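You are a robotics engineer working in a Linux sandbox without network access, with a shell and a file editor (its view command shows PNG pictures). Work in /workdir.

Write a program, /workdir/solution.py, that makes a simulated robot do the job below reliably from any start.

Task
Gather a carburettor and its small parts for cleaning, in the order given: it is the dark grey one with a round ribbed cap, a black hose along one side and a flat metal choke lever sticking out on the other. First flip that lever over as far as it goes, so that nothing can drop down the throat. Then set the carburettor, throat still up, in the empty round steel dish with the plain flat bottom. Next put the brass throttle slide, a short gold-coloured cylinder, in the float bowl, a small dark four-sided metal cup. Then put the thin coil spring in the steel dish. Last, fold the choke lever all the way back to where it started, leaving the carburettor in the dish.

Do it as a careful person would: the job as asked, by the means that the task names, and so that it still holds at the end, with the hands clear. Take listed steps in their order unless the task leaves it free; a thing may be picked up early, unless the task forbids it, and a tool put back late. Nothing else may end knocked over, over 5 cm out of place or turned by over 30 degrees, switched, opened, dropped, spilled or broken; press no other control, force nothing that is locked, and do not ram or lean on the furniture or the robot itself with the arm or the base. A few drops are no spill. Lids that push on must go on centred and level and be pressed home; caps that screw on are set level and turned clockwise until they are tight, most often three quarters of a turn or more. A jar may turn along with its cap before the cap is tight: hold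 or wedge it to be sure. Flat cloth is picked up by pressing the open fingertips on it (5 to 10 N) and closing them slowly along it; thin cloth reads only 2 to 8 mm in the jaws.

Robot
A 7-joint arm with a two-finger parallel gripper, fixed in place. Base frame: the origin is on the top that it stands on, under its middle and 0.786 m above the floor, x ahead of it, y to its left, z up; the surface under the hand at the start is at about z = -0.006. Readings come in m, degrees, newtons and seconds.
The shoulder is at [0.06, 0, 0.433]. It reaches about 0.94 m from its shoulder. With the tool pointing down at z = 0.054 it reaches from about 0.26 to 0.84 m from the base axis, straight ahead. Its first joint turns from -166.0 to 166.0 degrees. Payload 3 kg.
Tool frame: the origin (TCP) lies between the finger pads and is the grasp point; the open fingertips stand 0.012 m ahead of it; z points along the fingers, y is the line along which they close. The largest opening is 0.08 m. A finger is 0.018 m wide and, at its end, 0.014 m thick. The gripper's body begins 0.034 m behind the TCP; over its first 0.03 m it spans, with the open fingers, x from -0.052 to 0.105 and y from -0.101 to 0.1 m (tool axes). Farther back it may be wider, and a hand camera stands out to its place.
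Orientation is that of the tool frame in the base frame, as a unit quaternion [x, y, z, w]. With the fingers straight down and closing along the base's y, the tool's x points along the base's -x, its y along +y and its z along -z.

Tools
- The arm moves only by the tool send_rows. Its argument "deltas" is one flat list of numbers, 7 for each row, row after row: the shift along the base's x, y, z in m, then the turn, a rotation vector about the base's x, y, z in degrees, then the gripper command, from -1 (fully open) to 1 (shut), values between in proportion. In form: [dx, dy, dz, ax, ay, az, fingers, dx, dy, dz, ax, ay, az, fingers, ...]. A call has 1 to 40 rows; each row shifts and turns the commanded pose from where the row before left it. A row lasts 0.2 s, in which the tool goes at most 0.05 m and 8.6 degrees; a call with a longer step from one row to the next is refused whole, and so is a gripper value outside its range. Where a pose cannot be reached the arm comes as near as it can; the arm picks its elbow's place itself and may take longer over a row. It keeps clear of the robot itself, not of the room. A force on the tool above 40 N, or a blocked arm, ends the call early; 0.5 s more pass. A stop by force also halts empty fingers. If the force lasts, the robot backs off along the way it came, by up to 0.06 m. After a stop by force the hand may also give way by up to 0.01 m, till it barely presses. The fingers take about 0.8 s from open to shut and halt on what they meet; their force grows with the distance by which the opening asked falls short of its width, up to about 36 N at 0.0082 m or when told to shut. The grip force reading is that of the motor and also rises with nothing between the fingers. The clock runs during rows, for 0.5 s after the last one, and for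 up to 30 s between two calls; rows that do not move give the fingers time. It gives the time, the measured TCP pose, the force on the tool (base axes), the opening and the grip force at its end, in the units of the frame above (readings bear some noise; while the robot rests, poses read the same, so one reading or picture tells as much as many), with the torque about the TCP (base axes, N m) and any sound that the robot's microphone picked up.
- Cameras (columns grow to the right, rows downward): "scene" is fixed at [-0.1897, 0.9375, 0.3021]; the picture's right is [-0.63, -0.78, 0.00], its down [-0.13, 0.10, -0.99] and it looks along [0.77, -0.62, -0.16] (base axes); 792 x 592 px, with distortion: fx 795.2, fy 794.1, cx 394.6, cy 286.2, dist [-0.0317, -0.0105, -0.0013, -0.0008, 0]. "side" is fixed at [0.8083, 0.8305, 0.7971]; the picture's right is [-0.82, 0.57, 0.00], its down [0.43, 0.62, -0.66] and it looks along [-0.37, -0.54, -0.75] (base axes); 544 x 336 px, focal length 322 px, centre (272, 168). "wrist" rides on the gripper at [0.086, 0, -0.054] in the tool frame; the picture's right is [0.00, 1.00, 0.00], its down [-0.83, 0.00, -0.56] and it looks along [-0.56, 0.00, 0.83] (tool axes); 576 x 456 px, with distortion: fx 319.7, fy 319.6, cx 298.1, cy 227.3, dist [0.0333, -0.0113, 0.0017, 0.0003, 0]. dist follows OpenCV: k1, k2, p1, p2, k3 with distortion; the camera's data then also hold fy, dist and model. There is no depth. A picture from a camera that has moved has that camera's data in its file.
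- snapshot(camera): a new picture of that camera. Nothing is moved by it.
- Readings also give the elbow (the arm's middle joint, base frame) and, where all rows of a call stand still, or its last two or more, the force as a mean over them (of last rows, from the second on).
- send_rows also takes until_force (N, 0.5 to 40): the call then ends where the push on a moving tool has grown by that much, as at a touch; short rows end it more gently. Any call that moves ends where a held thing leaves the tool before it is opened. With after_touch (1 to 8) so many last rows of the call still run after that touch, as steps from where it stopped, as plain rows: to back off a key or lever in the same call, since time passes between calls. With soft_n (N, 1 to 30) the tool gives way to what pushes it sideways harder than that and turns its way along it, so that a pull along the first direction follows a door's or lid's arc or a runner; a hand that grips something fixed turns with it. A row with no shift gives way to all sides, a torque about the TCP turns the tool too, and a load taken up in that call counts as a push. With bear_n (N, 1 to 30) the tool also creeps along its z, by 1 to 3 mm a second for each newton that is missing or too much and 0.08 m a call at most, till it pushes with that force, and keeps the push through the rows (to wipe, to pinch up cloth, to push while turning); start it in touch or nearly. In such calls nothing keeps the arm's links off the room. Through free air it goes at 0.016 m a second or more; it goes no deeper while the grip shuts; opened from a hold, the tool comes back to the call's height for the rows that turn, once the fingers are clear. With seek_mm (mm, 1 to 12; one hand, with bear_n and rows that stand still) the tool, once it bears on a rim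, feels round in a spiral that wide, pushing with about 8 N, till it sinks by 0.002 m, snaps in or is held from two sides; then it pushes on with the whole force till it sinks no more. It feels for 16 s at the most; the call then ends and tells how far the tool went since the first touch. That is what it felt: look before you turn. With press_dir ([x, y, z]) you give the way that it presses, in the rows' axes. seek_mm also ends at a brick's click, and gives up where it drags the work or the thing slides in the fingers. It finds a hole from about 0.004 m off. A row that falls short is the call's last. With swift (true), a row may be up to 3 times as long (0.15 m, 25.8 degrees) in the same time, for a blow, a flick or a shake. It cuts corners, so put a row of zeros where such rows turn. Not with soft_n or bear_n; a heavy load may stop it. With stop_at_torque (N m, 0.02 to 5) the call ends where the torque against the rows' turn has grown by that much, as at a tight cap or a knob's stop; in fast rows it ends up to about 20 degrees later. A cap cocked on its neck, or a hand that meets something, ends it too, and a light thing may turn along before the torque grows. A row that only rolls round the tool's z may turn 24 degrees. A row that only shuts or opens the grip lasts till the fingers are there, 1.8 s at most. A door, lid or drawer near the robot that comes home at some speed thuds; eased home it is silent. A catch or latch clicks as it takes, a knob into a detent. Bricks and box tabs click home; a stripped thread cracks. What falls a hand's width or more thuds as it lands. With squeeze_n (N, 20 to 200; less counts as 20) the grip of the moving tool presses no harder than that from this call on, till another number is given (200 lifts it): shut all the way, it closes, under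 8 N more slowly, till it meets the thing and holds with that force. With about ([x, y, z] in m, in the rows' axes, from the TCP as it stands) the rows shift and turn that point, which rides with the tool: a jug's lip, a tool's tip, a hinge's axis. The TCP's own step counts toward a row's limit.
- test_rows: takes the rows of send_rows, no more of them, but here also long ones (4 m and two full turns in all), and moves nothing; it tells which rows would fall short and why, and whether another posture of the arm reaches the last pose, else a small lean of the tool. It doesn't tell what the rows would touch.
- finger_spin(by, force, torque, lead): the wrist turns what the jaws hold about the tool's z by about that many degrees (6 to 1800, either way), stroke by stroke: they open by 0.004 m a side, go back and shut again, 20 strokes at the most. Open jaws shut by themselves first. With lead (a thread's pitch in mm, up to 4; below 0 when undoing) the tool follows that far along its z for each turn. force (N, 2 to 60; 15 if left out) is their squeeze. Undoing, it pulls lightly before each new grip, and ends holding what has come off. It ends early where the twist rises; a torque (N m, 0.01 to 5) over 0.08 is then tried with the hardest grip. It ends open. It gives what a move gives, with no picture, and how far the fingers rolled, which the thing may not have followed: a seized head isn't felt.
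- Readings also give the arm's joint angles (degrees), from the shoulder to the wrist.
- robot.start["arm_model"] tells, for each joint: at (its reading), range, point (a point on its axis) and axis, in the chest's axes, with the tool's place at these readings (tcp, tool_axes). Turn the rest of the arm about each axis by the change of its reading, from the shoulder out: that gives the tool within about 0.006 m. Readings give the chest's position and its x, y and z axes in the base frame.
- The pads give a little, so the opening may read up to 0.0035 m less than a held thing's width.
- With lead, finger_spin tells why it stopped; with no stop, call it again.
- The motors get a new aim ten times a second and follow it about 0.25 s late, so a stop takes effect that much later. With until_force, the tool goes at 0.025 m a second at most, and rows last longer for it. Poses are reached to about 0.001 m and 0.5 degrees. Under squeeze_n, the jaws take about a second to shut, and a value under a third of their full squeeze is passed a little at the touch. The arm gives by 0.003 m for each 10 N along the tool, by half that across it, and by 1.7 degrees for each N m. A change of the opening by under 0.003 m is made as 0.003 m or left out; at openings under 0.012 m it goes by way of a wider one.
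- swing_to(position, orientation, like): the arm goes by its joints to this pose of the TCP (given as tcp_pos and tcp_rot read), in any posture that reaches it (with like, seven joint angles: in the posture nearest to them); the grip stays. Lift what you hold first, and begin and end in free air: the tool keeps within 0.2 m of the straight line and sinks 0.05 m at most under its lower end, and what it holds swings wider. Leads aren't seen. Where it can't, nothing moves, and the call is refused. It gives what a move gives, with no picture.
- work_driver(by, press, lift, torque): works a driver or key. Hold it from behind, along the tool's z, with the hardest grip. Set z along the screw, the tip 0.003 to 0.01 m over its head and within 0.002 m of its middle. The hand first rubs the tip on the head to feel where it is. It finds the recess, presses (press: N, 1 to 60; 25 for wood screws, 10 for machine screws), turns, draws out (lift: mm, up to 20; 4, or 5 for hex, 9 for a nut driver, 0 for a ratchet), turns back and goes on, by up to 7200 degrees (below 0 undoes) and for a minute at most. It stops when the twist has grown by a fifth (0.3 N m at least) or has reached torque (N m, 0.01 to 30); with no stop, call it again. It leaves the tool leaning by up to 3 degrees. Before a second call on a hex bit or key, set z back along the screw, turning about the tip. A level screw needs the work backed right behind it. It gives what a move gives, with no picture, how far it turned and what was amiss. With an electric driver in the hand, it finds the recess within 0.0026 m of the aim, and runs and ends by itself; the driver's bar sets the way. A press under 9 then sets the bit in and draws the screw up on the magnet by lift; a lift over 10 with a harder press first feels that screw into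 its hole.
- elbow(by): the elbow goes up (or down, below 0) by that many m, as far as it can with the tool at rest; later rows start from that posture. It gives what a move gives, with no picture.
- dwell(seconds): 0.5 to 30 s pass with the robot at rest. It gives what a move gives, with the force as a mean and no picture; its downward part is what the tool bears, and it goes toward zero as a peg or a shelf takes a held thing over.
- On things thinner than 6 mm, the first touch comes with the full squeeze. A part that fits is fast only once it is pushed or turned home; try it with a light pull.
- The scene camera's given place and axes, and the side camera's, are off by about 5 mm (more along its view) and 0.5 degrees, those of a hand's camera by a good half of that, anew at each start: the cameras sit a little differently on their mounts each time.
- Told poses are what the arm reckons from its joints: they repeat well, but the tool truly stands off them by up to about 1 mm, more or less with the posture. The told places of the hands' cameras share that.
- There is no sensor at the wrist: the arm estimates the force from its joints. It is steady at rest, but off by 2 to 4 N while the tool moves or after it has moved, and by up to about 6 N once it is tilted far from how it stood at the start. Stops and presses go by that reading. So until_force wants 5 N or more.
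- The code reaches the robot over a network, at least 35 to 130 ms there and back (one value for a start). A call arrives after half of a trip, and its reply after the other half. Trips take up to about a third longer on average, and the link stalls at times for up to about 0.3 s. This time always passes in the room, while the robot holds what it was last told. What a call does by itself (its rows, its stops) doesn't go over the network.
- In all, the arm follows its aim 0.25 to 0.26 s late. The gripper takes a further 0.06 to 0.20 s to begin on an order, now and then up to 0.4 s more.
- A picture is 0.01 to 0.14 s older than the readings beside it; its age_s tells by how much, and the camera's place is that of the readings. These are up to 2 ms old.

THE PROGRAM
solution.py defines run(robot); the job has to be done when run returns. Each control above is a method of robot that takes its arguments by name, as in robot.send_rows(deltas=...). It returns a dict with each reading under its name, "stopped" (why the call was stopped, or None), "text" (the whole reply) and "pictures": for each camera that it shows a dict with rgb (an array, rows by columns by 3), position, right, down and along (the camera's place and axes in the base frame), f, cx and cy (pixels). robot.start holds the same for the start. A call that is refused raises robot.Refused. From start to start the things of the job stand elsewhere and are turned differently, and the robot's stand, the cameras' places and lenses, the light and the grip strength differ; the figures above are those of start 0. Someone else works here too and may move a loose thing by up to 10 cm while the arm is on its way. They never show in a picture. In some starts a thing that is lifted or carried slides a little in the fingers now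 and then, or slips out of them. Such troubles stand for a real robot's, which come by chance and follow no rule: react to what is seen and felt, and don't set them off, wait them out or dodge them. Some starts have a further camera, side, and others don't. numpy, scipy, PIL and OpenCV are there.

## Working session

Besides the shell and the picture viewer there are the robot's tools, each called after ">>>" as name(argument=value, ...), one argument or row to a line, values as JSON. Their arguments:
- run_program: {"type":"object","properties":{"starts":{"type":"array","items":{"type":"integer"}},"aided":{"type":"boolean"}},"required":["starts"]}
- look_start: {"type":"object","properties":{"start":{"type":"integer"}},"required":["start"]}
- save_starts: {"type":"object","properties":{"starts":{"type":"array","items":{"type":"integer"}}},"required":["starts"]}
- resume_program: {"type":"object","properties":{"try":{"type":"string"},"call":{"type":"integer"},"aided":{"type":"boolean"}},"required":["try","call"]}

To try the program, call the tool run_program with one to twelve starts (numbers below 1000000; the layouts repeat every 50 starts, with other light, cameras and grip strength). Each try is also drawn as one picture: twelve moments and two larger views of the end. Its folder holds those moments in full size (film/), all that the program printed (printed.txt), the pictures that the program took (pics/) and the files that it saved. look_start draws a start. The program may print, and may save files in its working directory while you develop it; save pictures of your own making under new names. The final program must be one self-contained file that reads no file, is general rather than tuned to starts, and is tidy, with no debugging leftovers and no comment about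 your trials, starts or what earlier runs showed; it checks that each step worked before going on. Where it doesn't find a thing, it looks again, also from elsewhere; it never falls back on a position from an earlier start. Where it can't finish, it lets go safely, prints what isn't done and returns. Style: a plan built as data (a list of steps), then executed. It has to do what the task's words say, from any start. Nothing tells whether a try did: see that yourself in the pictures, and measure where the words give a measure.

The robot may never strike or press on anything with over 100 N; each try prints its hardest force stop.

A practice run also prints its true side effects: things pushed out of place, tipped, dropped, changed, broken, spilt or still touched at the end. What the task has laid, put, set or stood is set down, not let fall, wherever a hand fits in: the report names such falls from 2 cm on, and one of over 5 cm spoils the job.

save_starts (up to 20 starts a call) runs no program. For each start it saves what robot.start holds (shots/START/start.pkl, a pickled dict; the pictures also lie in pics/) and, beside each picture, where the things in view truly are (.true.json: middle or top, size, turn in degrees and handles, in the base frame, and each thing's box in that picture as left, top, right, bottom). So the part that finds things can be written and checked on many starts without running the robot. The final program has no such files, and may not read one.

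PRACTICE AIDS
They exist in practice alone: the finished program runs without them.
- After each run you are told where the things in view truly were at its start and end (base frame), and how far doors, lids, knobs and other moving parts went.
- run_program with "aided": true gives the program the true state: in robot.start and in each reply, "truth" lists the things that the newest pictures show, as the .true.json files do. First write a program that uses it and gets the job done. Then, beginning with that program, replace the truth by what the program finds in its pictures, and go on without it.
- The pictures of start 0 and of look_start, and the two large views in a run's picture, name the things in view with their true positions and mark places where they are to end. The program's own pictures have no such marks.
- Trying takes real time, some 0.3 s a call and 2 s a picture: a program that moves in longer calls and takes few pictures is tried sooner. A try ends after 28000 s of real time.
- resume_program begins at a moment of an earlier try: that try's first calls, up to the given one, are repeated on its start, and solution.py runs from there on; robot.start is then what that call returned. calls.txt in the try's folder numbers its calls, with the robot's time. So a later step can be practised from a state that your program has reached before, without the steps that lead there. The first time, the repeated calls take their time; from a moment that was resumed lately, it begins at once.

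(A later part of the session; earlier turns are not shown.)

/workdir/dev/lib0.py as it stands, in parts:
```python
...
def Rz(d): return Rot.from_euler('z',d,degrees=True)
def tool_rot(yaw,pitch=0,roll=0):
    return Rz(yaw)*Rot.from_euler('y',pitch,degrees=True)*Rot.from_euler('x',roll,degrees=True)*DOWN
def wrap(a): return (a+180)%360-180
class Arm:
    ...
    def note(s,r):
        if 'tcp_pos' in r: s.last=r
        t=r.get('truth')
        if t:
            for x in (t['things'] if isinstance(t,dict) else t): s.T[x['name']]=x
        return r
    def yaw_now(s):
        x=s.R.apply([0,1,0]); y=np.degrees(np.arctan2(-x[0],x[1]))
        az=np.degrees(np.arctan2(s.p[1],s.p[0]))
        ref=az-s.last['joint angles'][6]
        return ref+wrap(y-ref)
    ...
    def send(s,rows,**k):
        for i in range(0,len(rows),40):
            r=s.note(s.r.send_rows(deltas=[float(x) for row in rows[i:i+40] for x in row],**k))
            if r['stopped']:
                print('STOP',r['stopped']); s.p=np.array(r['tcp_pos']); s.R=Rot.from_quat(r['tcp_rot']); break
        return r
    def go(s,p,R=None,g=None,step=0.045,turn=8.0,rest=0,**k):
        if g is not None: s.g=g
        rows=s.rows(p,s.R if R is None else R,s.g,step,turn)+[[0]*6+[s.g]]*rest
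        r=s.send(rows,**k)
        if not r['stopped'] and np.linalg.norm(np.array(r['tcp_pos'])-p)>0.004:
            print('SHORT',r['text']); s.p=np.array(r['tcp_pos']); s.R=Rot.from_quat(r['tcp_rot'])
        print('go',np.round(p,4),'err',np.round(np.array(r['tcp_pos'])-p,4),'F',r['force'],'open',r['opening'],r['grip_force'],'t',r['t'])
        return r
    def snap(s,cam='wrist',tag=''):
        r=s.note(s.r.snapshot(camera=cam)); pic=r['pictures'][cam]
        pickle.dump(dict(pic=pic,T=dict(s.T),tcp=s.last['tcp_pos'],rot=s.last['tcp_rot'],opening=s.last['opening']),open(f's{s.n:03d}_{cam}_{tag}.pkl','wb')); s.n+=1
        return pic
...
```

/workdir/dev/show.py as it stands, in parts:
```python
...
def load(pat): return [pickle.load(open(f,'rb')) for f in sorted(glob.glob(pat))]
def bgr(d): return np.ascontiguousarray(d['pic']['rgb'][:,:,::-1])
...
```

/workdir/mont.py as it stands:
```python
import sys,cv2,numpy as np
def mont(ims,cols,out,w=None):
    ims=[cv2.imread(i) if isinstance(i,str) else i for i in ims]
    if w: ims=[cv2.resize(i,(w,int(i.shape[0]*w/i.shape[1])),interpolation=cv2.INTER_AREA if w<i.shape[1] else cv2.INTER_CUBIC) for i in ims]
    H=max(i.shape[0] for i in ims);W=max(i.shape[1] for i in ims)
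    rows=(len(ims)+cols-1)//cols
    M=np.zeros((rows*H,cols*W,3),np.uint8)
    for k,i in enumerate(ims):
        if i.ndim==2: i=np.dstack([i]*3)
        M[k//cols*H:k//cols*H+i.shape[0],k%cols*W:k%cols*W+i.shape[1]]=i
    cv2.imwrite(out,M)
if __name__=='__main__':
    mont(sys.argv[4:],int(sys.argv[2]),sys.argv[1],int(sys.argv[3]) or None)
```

View /workdir/v/a.png

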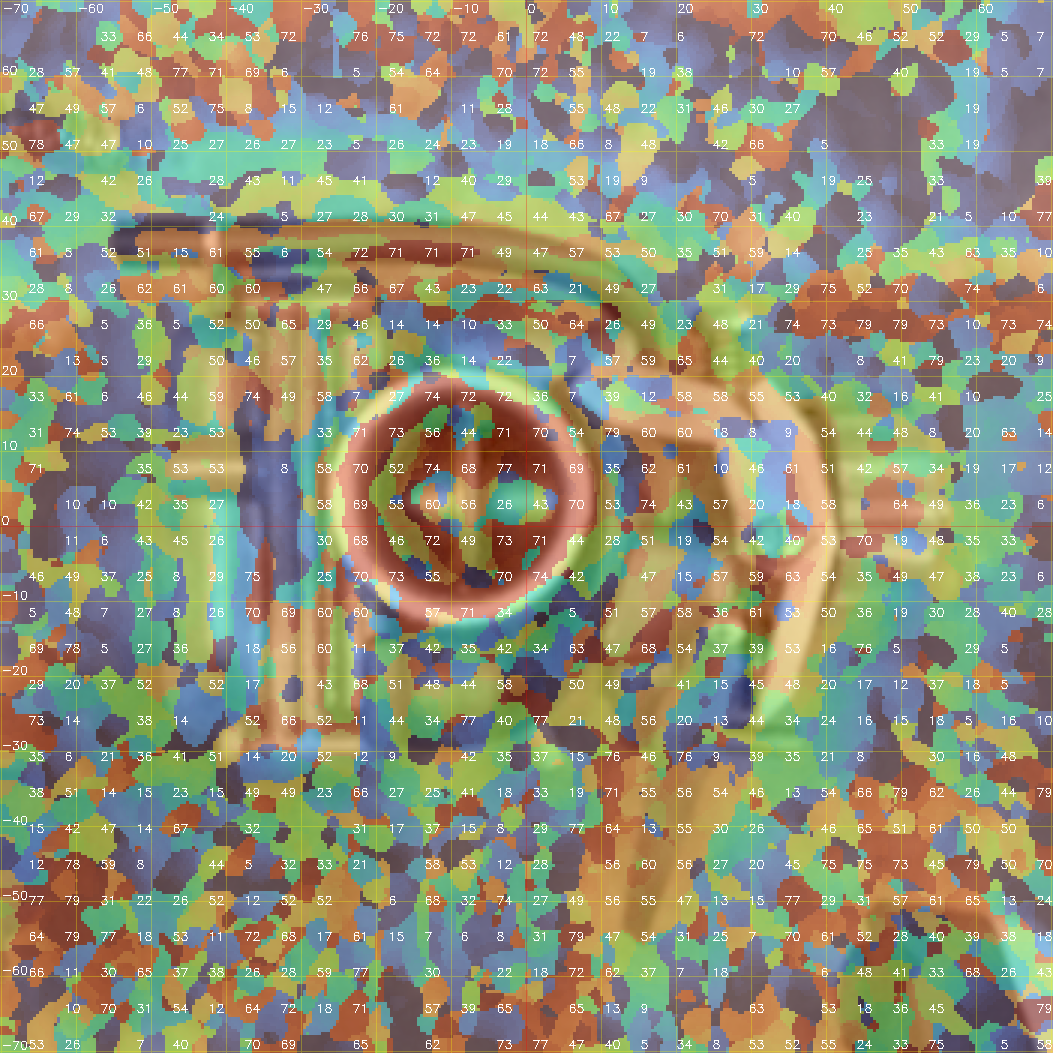

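```bash
cd /workdir && cat > dev/e3.py <<'E'
def G(w): return 1-2*w/0.08
def state(a):
    a.note(a.r.test_rows(deltas=[0,0,0.001,0,0,0,a.g]))
    C=a.T['lever-choke carburettor']; L=a.T['choke lever']
    print('   carb',C['centre'],C['yaw'],C['tilt'],'lever',L['now'],L['pivot'])
def swing(a,a0,a1,n,tag):
    C=a.T['lever-choke carburettor']; L=a.T['choke lever']; z0=C['foot_top_z'][0]
    pv=np.array(L['pivot']); th=C['yaw']-90-108
    az=np.degrees(np.arctan2(pv[1],pv[0]))
    def pose(ang,z):
        t=np.radians(th+ang); return np.array([pv[0]+0.034*np.cos(t),pv[1]+0.034*np.sin(t),z0+z]),tool_rot(th+ang+off)
    off=min((0,180),key=lambda o:abs(wrap(th+25+o-az-45)))
    a.go(*pose(a0,0.11),g=G(0.018),rest=3); a.snap(tag=tag)
    a.go(*pose(a0,0.062),step=0.01,rest=2); a.snap(tag=tag)
    for ang in np.linspace(a0,a1,n+1)[1:]:
        print(ang); a.go(*pose(ang,0.062),turn=3,rest=2); a.snap(tag=tag); state(a)
    a.go(*pose(a1-np.sign(a1-a0)*10,0.062),turn=3); state(a)
    a.go(*pose(a1-np.sign(a1-a0)*10,0.13)); a.snap(tag=tag); state(a)
def run(robot):
    a=Arm(robot)
    C=a.T['lever-choke carburettor']; c=np.array(C['centre']); z0=C['foot_top_z'][0]
    az=np.degrees(np.arctan2(c[1],c[0]))
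    a.go([c[0],c[1],0.2],tool_rot(az)); a.snap(); state(a)
    swing(a,0,70,10,'flip')
    C=a.T['lever-choke carburettor']; c=np.array(C['centre']); y=C['yaw']-90
    ring=c+Rz(y).apply([-0.007,0.0035,0]); 
    yaw=min((y+90,y-90),key=lambda o:abs(wrap(o-az-45)))
    a.go([ring[0],ring[1],z0+0.12],tool_rot(yaw),g=G(0.055),rest=2); a.snap(tag='grip')
    a.go([ring[0],ring[1],z0+0.066],step=0.004,until_force=6); a.snap(tag='grip')
    a.go(a.p+[0,0,0.002]); 
    a.go(a.p,g=1,rest=5); a.snap(tag='grip'); state(a)
    zg=a.p[2]
    a.go(a.p+[0,0,0.08],step=0.015,rest=4); a.snap(tag='grip'); a.snap('scene',tag='grip'); state(a); print(a.last['text'])
    D=np.array(a.T['steel parts dish']['centre'])
    tgt=D+ring-c
    a.go([tgt[0],tgt[1],a.p[2]],step=0.025,rest=3); a.snap(tag='grip'); state(a)
    a.go([tgt[0],tgt[1],zg+0.012],step=0.015)
    a.go([tgt[0],tgt[1],zg-0.004],step=0.002,until_force=6); print(a.last['text']); state(a)
    a.go(a.p,g=G(0.05),rest=4); state(a)
    a.go(a.p+[0,0,0.06]); a.snap(tag='grip'); state(a)
    swing(a,50,-20,10,'back')
E
cat dev/lib0.py dev/e3.py > solution.py
```

```text
(no output)
```

>>> run_program(
  starts=[27],
  aided=true,
)

```text
start 27: the program ran to its end; ended at 69 s after 104 calls; force stops 0; side effects: none; picture: runs/005_start27/film.png
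truly, at the start (base frame, m): choke lever middle [0.358, 0.316, 0.049], turned to 0.0 degrees (shut 0.0, open 50.0); lever-choke carburettor middle [0.338, 0.351, 0.028], turned 88.0 degrees; steel parts dish middle [0.46, 0.185, 0.013], turned -60.0 degrees; brass throttle slide middle [0.241, 0.659, 0.0], turned 60.0 degrees; large float bowl middle [0.393, 0.46, 0.004], turned -76.0 degrees; throttle spring middle [0.277, 0.581, -0.003], turned 97.0 degrees; choke plate middle [0.332, 0.356, 0.049], turned to 0.0 degrees (shut 0.0, open 85.0); slide in the throat middle [0.341, 0.354, 0.024], slid to 0.0 (shut 0.0, open 0.001); idle screw middle [0.371, 0.38, 0.032], turned to 0.0 degrees (shut 0.0, open 720.0); ribbed carburettor cap middle [0.394, 0.351, 0.024], turned 88.0 degrees; paper offcut middle [0.094, 0.406, 0.016], its own corners [[0.129, 0.357, 0.008], [0.102, 0.453, -0.008], [0.078, 0.442, 0.012], [0.066, 0.367, 0.049]], 100% lying open; clutch pulley middle [0.041, 0.37, 0.013], turned 88.0 degrees; white wrapping paper middle [0.037, 0.285, 0.012], its own corners [[0.102, 0.215, -0.008], [0.129, 0.341, -0.001], [-0.007, 0.368, 0.033], [-0.042, 0.212, -0.002]], 100% lying open
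truly, at the end (base frame, m): choke lever middle [0.486, 0.158, 0.057], turned to 0.0 degrees (shut 0.0, open 50.0); lever-choke carburettor middle [0.453, 0.188, 0.044], turned 107.0 degrees; steel parts dish middle [0.46, 0.185, 0.013], turned -60.0 degrees; brass throttle slide middle [0.241, 0.659, 0.0], turned 60.0 degrees; large float bowl middle [0.393, 0.46, 0.004], turned -76.0 degrees; throttle spring middle [0.277, 0.581, -0.003], turned 97.0 degrees; choke plate middle [0.448, 0.186, 0.066], turned to 0.0 degrees (shut 0.0, open 85.0); idle screw middle [0.475, 0.225, 0.052], turned to 0.0 degrees (shut 0.0, open 720.0); ribbed carburettor cap middle [0.505, 0.207, 0.037], turned 107.0 degrees; wire brush middle [0.238, -0.045, 0.012], turned 91.0 degrees; small cleaning brush middle [0.171, -0.083, 0.0], turned 96.0 degrees
truly, parts that move: choke lever turns from 0 (shut) to 50 (open) degrees: 0 at the start, 0 to 20.3 on the way, 0 at the end; choke plate turns from 0 (shut) to 85 (open) degrees: 0 at the start, 0 to 34.5 on the way, 0 at the end; slide in the throat slides from 0 (shut) to 1 (open) mm: 0 at the start, 0 to 0 on the way, 0 at the end; idle screw turns from 0 (shut) to 720 (open) degrees: 0 at the start, 0 to 0 on the way, 0 at the end
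.0
   carb [0.459, 0.186, 0.042] 106.0 90 lever 20.3 [0.49, 0.18, 0.063]
go [0.4522 0.1865 0.1393] err [-0.0004 -0.0002 -0.0003] F [0.3, 0.8, -0.3] open 0.05 0.1 t 45.1
   carb [0.459, 0.186, 0.042] 106.0 90 lever 20.3 [0.49, 0.18, 0.063]
go [0.5153 0.1572 0.116 ] err [-0.0005 -0.0003 -0.0002] F [-0.2, 1.4, -0.2] open 0.018 0.1 t 47.4
go [0.5153 0.1572 0.068 ] err [ 0.0012 -0.0005  0.0016] F [1.1, -0.3, 5.6] open 0.018 0.1 t 49.4
43.0
go [0.5123 0.1543 0.068 ] err [ 0.0009 -0.0005  0.0012] F [2.0, -0.1, 3.6] open 0.0179 0.1 t 51.0
   carb [0.457, 0.184, 0.044] 113.0 93 lever 8.9 [0.49, 0.179, 0.061]
36.0
go [0.509  0.1518 0.068 ] err [ 0.0013 -0.0001  0.0012] F [1.8, -1.4, 3.7] open 0.018 0.1 t 52.8
   carb [0.457, 0.184, 0.044] 114.0 93 lever 1.9 [0.49, 0.179, 0.06]
29.0
go [0.5054 0.1497 0.068 ] err [ 0.0006 -0.0007  0.0012] F [2.5, -0.7, 3.4] open 0.0179 0.2 t 54.5
   carb [0.455, 0.185, 0.044] 111.0 93 lever -0.0 [0.488, 0.179, 0.061]
22.0
go [0.5016 0.1481 0.068 ] err [ 0.002 -0.001  0.002] F [2.7, -2.0, 4.7] open 0.0177 0.0 t 56.2
   carb [0.454, 0.186, 0.044] 110.0 93 lever -0.0 [0.487, 0.179, 0.061]
15.0
go [0.4976 0.1469 0.068 ] err [ 0.0016 -0.0013  0.0016] F [4.1, -0.2, 4.5] open 0.0172 0.1 t 57.9
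   carb [0.453, 0.187, 0.044] 108.0 93 lever -0.0 [0.485, 0.179, 0.061]
8.0
go [0.4936 0.1462 0.068 ] err [ 0.0017 -0.0012  0.0015] F [2.6, -2.1, 4.3] open 0.0175 0.1 t 59.6
   carb [0.453, 0.187, 0.044] 107.0 93 lever -0.0 [0.486, 0.179, 0.06]
1.0
go [0.4894 0.146  0.068 ] err [-0.0002 -0.0005 -0.0007] F [0.4, 0.4, 0.7] open 0.018 0.1 t 61.3
   carb [0.453, 0.187, 0.044] 107.0 93 lever 0.0 [0.486, 0.179, 0.06]
-6.0
go [0.4853 0.1463 0.068 ] err [-0.0006 -0.0006 -0.0005] F [0.3, -0.2, 0.4] open 0.018 0.2 t 63.0
   carb [0.453, 0.187, 0.044] 107.0 93 lever 0.0 [0.486, 0.179, 0.06]
-13.0
go [0.4812 0.1472 0.068 ] err [-0.0004 -0.0006 -0.0002] F [0.4, -0.2, 0.4] open 0.018 0.1 t 64.6
   carb [0.453, 0.187, 0.044] 107.0 93 lever 0.0 [0.486, 0.179, 0.06]
-20.0
go [0.4773 0.1485 0.068 ] err [ 0.0003 -0.0005  0.0007] F [2.8, -2.0, 3.1] open 0.0187 1.9 t 66.3
   carb [0.453, 0.187, 0.044] 107.0 93 lever -0.0 [0.485, 0.179, 0.06]
go [0.4829 0.1467 0.068 ] err [-0.0004 -0.0004 -0.0004] F [-1.2, -0.4, 1.0] open 0.018 0.1 t 67.8
   carb [0.453, 0.188, 0.044] 107.0 93 lever 0.0 [0.486, 0.179, 0.06]
go [0.4829 0.1467 0.136 ] err [-0.0013 -0.0006 -0.0002] F [-0.6, -0.1, -1.1] open 0.018 0.1 t 68.8
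   carb [0.453, 0.188, 0.044] 107.0 93 lever 0.0 [0.486, 0.179, 0.06]
```

```bash
cd /workdir && grep -v -E "chest|elbow|joint|tcp_" runs/005_start27/printed.txt | head -72; python3 - <<'E'
import sys; sys.path.insert(0,'dev')
from show import *
D=load('runs/005_start27/*flip.pkl'); G=load('runs/005_start27/*wrist_grip.pkl')
mont([bgr(d) for d in [D[1],D[5],D[-1],G[1],G[4],G[5]]],3,'v/a.png')
E
```

```text
go [0.338 0.351 0.2  ] err [ 0.0002 -0.0001 -0.0006] F [-0.1, 1.5, 0.3] open 0.08 0.0 t 1.8
   carb [0.338, 0.351, 0.028] 88.0 90 lever 0.0 [0.365, 0.336, 0.049]
go [0.3534 0.3041 0.102 ] err [-0.0004  0.0001 -0.0005] F [0.6, 1.5, 0.4] open 0.0183 0.1 t 3.6
go [0.3534 0.3041 0.054 ] err [-0.0001  0.0006  0.    ] F [-1.1, -0.8, -0.8] open 0.0183 0.1 t 5.8
7.0
go [0.3574 0.3029 0.054 ] err [-0.0001  0.0003  0.0001] F [0.0, -0.6, 0.0] open 0.0183 0.0 t 7.4
   carb [0.338, 0.351, 0.028] 88.0 90 lever 0.0 [0.365, 0.336, 0.049]
14.0
go [0.3614 0.3022 0.054 ] err [-0.0002  0.0006  0.0001] F [-0.3, 0.0, 0.5] open 0.0183 0.0 t 9.2
   carb [0.338, 0.351, 0.028] 88.0 90 lever 1.8 [0.365, 0.337, 0.049]
21.0
go [0.3656 0.302  0.054 ] err [0.0006 0.0004 0.    ] F [-0.5, 0.6, 0.5] open 0.0184 0.3 t 10.9
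   carb [0.338, 0.351, 0.028] 89.0 90 lever 7.2 [0.366, 0.337, 0.049]
28.0
go [0.3697 0.3023 0.054 ] err [-0.0001  0.0002  0.    ] F [-2.6, -0.4, 0.6] open 0.0184 0.4 t 12.6
   carb [0.339, 0.351, 0.028] 91.0 90 lever 9.9 [0.367, 0.338, 0.049]
35.0
go [0.3738 0.3032 0.054 ] err [ 0.0008  0.0003 -0.0001] F [-1.0, 0.5, 0.4] open 0.0183 0.1 t 14.3
   carb [0.34, 0.351, 0.028] 94.0 90 lever 13.5 [0.368, 0.339, 0.049]
42.0
go [0.3777 0.3045 0.054 ] err [-0.0001  0.     -0.0005] F [-0.9, 0.8, -0.3] open 0.0183 0.0 t 15.9
   carb [0.34, 0.351, 0.028] 95.0 90 lever 15.9 [0.369, 0.34, 0.049]
49.0
go [0.3815 0.3063 0.054 ] err [ 0.0004  0.0005 -0.0003] F [-0.6, 0.1, -0.7] open 0.0183 0.0 t 17.6
   carb [0.341, 0.352, 0.028] 98.0 90 lever 17.7 [0.37, 0.342, 0.049]
56.0
go [0.385  0.3085 0.054 ] err [ 0.0004 -0.0004 -0.0005] F [-1.5, -0.1, -0.2] open 0.0183 0.3 t 19.3
   carb [0.341, 0.352, 0.028] 100.0 90 lever 19.1 [0.371, 0.343, 0.049]
63.0
go [0.3882 0.3111 0.054 ] err [ 0.0004  0.0004 -0.0005] F [-1.7, 0.2, -0.2] open 0.0183 0.0 t 21.0
   carb [0.342, 0.353, 0.028] 103.0 90 lever 19.9 [0.372, 0.345, 0.049]
70.0
go [0.391  0.3141 0.054 ] err [ 0.0004  0.0006 -0.0007] F [-1.4, 0.0, 0.5] open 0.0184 0.5 t 22.8
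   carb [0.342, 0.353, 0.028] 106.0 90 lever 20.3 [0.373, 0.347, 0.049]
go [0.3869 0.31   0.054 ] err [ 0.0004  0.0003 -0.0007] F [-0.1, 0.5, 0.4] open 0.0183 0.0 t 24.3
   carb [0.342, 0.353, 0.028] 106.0 90 lever 20.3 [0.373, 0.347, 0.049]
go [0.3869 0.31   0.122 ] err [ 0.     -0.0002  0.0001] F [0.4, 0.5, -0.4] open 0.0183 0.0 t 25.4
   carb [0.342, 0.353, 0.028] 106.0 90 lever 20.3 [0.373, 0.347, 0.049]
go [0.3343 0.3544 0.112 ] err [ 0.0006  0.0006 -0.0005] F [-0.1, -0.1, 0.5] open 0.0553 0.1 t 27.2
STOP stopped in row 14: the force on the tool changed by as much as was asked; the commanded pose now lies on the row's line, as far along as the tool got
go [0.3343 0.3544 0.058 ] err [ 0.0011 -0.      0.0059] F [-0.1, 0.2, 0.8] open 0.0553 0.1 t 30.7
go [0.3354 0.3544 0.0659] err [0.0001 0.0003 0.0001] F [0.0, 0.0, -0.9] open 0.0553 0.1 t 31.6
go [0.3354 0.3544 0.0659] err [0.0001 0.0002 0.    ] F [0.2, -0.2, -0.2] open 0.031 20.1 t 33.7
   carb [0.342, 0.353, 0.028] 106.0 90 lever 20.3 [0.373, 0.348, 0.049]
go [0.3354 0.3544 0.1459] err [-0.0003  0.0004  0.    ] F [1.5, -0.2, -5.2] open 0.031 19.9 t 36.4
   carb [0.342, 0.354, 0.108] 106.0 90 lever 20.3 [0.372, 0.348, 0.129]
t: 36.4
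force: [1.5, -0.2, -5.2]
mean force: [1.11, -0.38, -5.06]
torque: [0.24, 0.15, 0.12]
opening: 0.031
grip_force: 19.9
go [0.4523 0.1864 0.1459] err [ 0.0001  0.0003 -0.0004] F [-1.0, 0.3, -3.7] open 0.031 20.1 t 39.5
   carb [0.459, 0.186, 0.108] 106.0 90 lever 20.3 [0.49, 0.18, 0.128]
go [0.4523 0.1864 0.0779] err [0.0001 0.0002 0.0015] F [-0.3, -0.9, 1.0] open 0.0311 19.8 t 41.2
STOP stopped in row 2: the force on the tool changed by as much as was asked; the commanded pose now lies on the row's line, as far along as the tool got
go [0.4523 0.1864 0.0619] err [-0.0001  0.0001  0.0174] F [-0.3, -0.9, -2.2] open 0.031 20.0 t 42.2
t: 42.2
force: [-0.3, -0.9, -2.2]
torque: [0.31, 0.03, 0.25]
opening: 0.031
grip_force: 20.0
stopped in row 2: the force on the tool changed by as much as was asked; the commanded pose now lies on the row's line, as far along as the tool got
   carb [0.459, 0.186, 0.042] 106.0 90 lever 20.3 [0.49, 0.18, 0.063]
go [0.4522 0.1865 0.0793] err [0.     0.0001 0.    ] F [0.5, -0.6, 0.3] open 0.05 0.0 t 44.0
   carb [0.459, 0.186, 0.042] 106.0 90 lever 20.3 [0.49, 0.18, 0.063]
go [0.4522 0.1865 0.1393] err [-0.0004 -0.0002 -0.0003] F [0.3, 0.8, -0.3] open 0.05 0.1 t 45.1
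   carb [0.459, 0.186, 0.042] 106.0 90 lever 20.3 [0.49, 0.18, 0.063]
go [0.5153 0.1572 0.116 ] err [-0.0005 -0.0003 -0.0002] F [-0.2, 1.4, -0.2] open 0.018 0.1 t 47.4
go [0.5153 0.1572 0.068 ] err [ 0.0012 -0.0005  0.0016] F [1.1, -0.3, 5.6] open 0.018 0.1 t 49.4
43.0
go [0.5123 0.1543 0.068 ] err [ 0.0009 -0.0005  0.0012] F [2.0, -0.1, 3.6] open 0.0179 0.1 t 51.0
```

View /workdir/v/a.png

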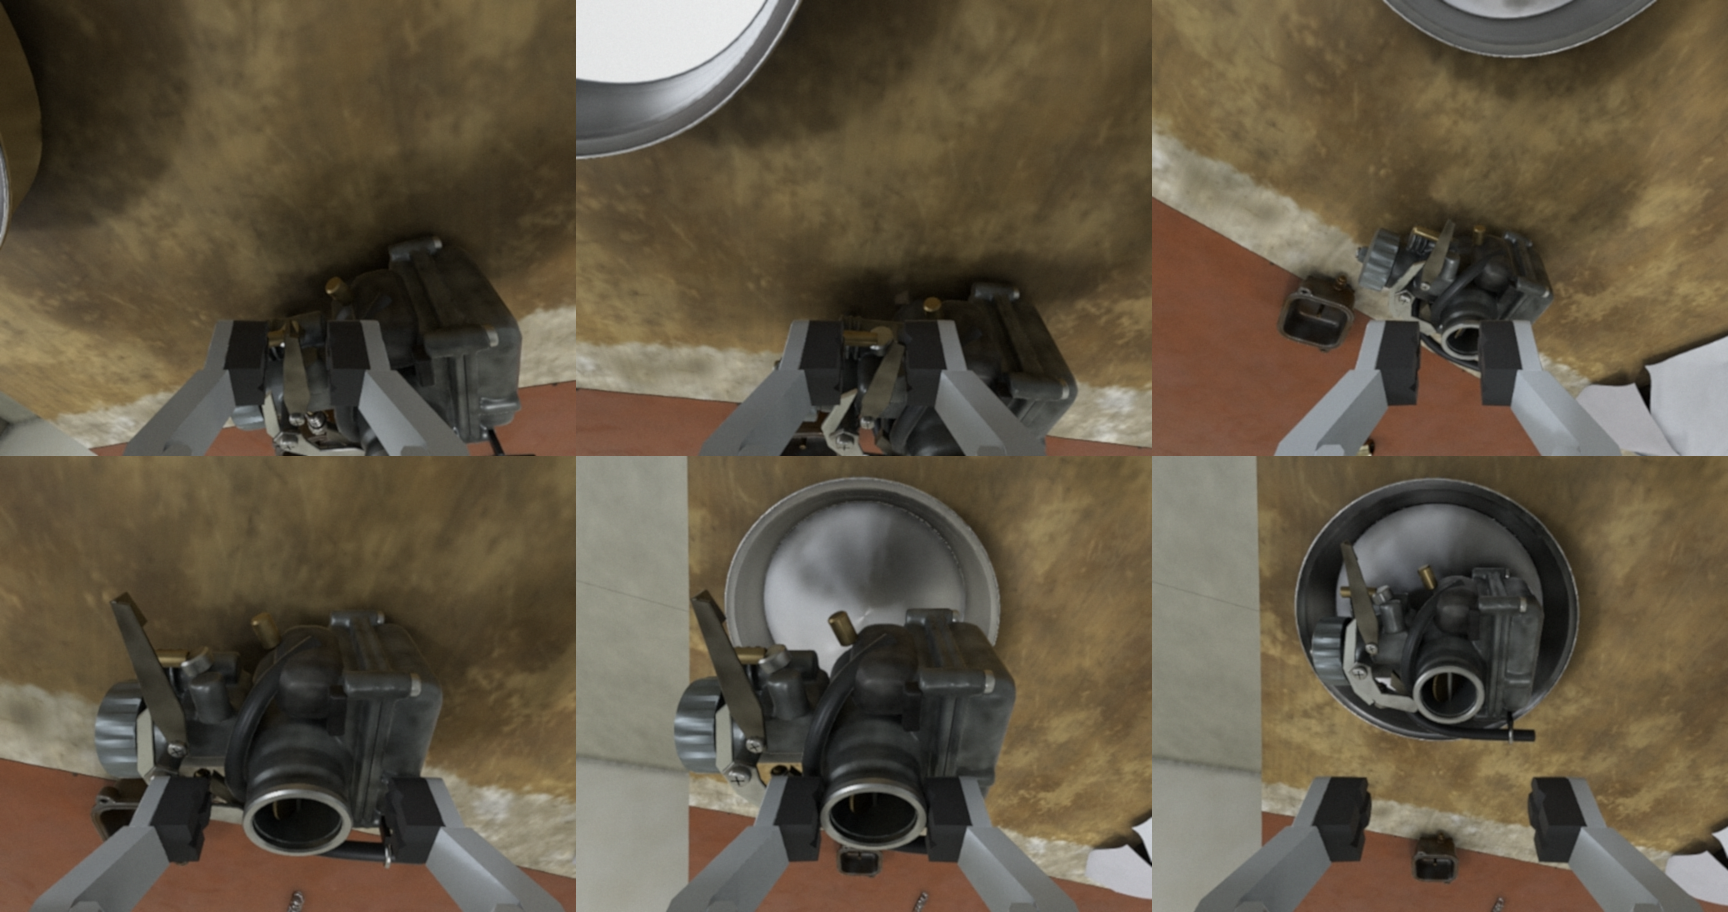

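```bash
cd /workdir && cat > dev/e4.py <<'E'
def G(w): return 1-2*w/0.08
def upd(a): a.note(a.r.test_rows(deltas=[0,0,0.001,0,0,0,a.g]))
def state(a):
    C=a.T['lever-choke carburettor']; L=a.T['choke lever']
    print('   carb',C['centre'],C['yaw'],C['tilt'],'lever',L['now'],L['pivot'],'torque',a.last['torque'])
def st(a,*ns):
    for n in ns: t=a.T[n]; print('   ',n,t['centre'],t['yaw'],t['tilt'],t['foot_top_z'])
def near(yaws,p):
    az=np.degrees(np.arctan2(p[1],p[0]-0.06)); y=min(yaws,key=lambda o:abs(wrap(o-az-45))); return y
def turn_to(a,p,yaw,**k):
    az=np.degrees(np.arctan2(p[1],p[0]-0.06)); y1=az+45+wrap(yaw-az-45); y0=a.yaw_now()
    if abs(y1-y0)>150: a.go((a.p+p)/2,tool_rot((y0+y1)/2))
    return a.go(p,tool_rot(yaw),**k)
def swing(a,a0,a1,n,tag):
    C=a.T['lever-choke carburettor']; L=a.T['choke lever']; z0=C['foot_top_z'][0]
    pv=np.array(L['pivot']); th=C['yaw']-90-108
    def pose(ang,z):
        t=np.radians(th+ang); return np.array([pv[0]+0.032*np.cos(t),pv[1]+0.032*np.sin(t),z0+z]),tool_rot(th+ang+off)
    off=near((th+25,th+205),pv)-th-25
    turn_to(a,pose(a0,0.11)[0],th+a0+off,g=G(0.022),rest=1); state(a)
    a.go(*pose(a0,0.063),step=0.01)
    a.go(a.p,g=1,rest=1); a.snap(tag=tag); state(a)
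    A=np.linspace(a0,a1,n+1)
    for b0,b1 in zip(A,A[1:]):
        rows=[]
        for ang in np.linspace(b0,b1,5)[1:]: rows+=a.rows(*pose(ang,0.063),1)
        r=a.send(rows); print(b1,r['force'],r['opening']); state(a)
    a.snap(tag=tag)
    a.go(a.p,g=G(0.022),rest=1); state(a)
    a.go(a.p+[0,0,0.07]); a.snap(tag=tag); state(a)
def run(robot):
    a=Arm(robot)
    C=a.T['lever-choke carburettor']; c=np.array(C['centre']); z0=C['foot_top_z'][0]
    az=np.degrees(np.arctan2(c[1],c[0]))
    a.go([c[0],c[1],0.2],tool_rot(az)); state(a)
    swing(a,0,68,4,'flip')
    C=a.T['lever-choke carburettor']; c=np.array(C['centre']); y=C['yaw']-90
    ring=c+Rz(y).apply([-0.007,0.0035,0]); 
    yaw=near((y+90,y-90),c)
    turn_to(a,np.array([ring[0],ring[1],z0+0.12]),yaw,g=G(0.045))
    a.go([ring[0],ring[1],z0+0.060],step=0.004,until_force=6)
    a.go(a.p+[0,0,0.001]); 
    a.go(a.p,g=1,rest=1); state(a)
    zg=a.p[2]
    a.go(a.p+[0,0,0.08],step=0.015,rest=4); state(a)
    D=np.array(a.T['steel parts dish']['centre'])
    tgt=D+ring-c+Rz(y).apply([-0.004,0.008,0])
    a.go([tgt[0],tgt[1],a.p[2]],step=0.025,rest=3); state(a)
    D=np.array(a.T['steel parts dish']['centre'])
    tgt=D+ring-c+Rz(y).apply([-0.004,0.008,0])
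    a.go([tgt[0],tgt[1],a.p[2]],step=0.025,rest=3); state(a)
    a.go([tgt[0],tgt[1],zg+0.022],step=0.015)
    a.go([tgt[0],tgt[1],zg+0.008],step=0.002,until_force=6); state(a)
    a.go(a.p,g=G(0.045),rest=1); state(a)
    a.go(a.p+[0,0,0.08]); state(a)
    S='brass throttle slide';B='large float bowl';P='throttle spring'
    for k in range(2):
        c=np.array(a.T[S]['centre']); yaw=near((a.T[S]['yaw'],a.T[S]['yaw']+180),c)
        turn_to(a,np.array([c[0],c[1],z0+(0.15,0.05)[k]]),yaw,g=G(0.035))
    a.go([c[0],c[1],z0+0.008],step=0.003,until_force=6); print('touch',a.p[2]-z0)
    a.go(a.p+[0,0,0.003]); a.go(a.p,g=1,rest=1); st(a,S); zg=a.p[2]
    a.go(a.p+[0,0,0.1],step=0.02); a.snap(tag='slide')
    for k in range(2):
        c=np.array(a.T[B]['centre']); yaw=near((a.T[B]['yaw']+90,a.T[B]['yaw']-90),c)
        turn_to(a,np.array([c[0],c[1],zg+(0.1,0.03)[k]]),yaw)
    a.snap(tag='slide'); st(a,S,B)
    a.go([c[0],c[1],zg-0.002],step=0.002,until_force=6); st(a,S,B); a.snap(tag='slide')
    a.go(a.p+[0,0,0.001])
    a.go(a.p,g=G(0.0185),rest=2); st(a,S,B); a.snap(tag='slide')
    a.go(a.p+[0,0,0.1],step=0.01); st(a,S,B); a.snap(tag='slide')
    for k in range(2):
        c=np.array(a.T[P]['centre']); yaw=near((a.T[P]['yaw'],a.T[P]['yaw']+180),c)
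        turn_to(a,np.array([c[0],c[1],z0+(0.12,0.05)[k]]),yaw,g=G(0.03))
    a.go([c[0],c[1],z0+0.008],step=0.003,until_force=6); print('touch',a.p[2]-z0)
    a.go(a.p+[0,0,0.0015]); a.go(a.p,g=1,rest=1); st(a,P); zg=a.p[2]
    a.go(a.p+[0,0,0.12],step=0.02); a.snap(tag='spring')
    C=a.T['lever-choke carburettor']; y=C['yaw']-90; D=np.array(a.T['steel parts dish']['centre'])
    c=D+Rz(y).apply([-0.008,-0.044,0]); yaw=near((y,y+180),c)
    turn_to(a,np.array([c[0],c[1],a.p[2]]),yaw); a.snap(tag='spring')
    a.go([c[0],c[1],zg+0.06]);a.go([c[0],c[1],zg+0.01],step=0.003,until_force=5); st(a,P); a.snap(tag='spring'); a.snap('scene',tag='spring')
    a.go(a.p+[0,0,0.002]);a.go(a.p,g=G(0.016),rest=2); a.go(a.p+[0,0,0.1],step=0.01); st(a,P); state(a)
    swing(a,a.T['choke lever']['now'],-18,4,'back')
E
cat dev/lib0.py dev/e4.py > solution.py
```

```text
(no output)
```

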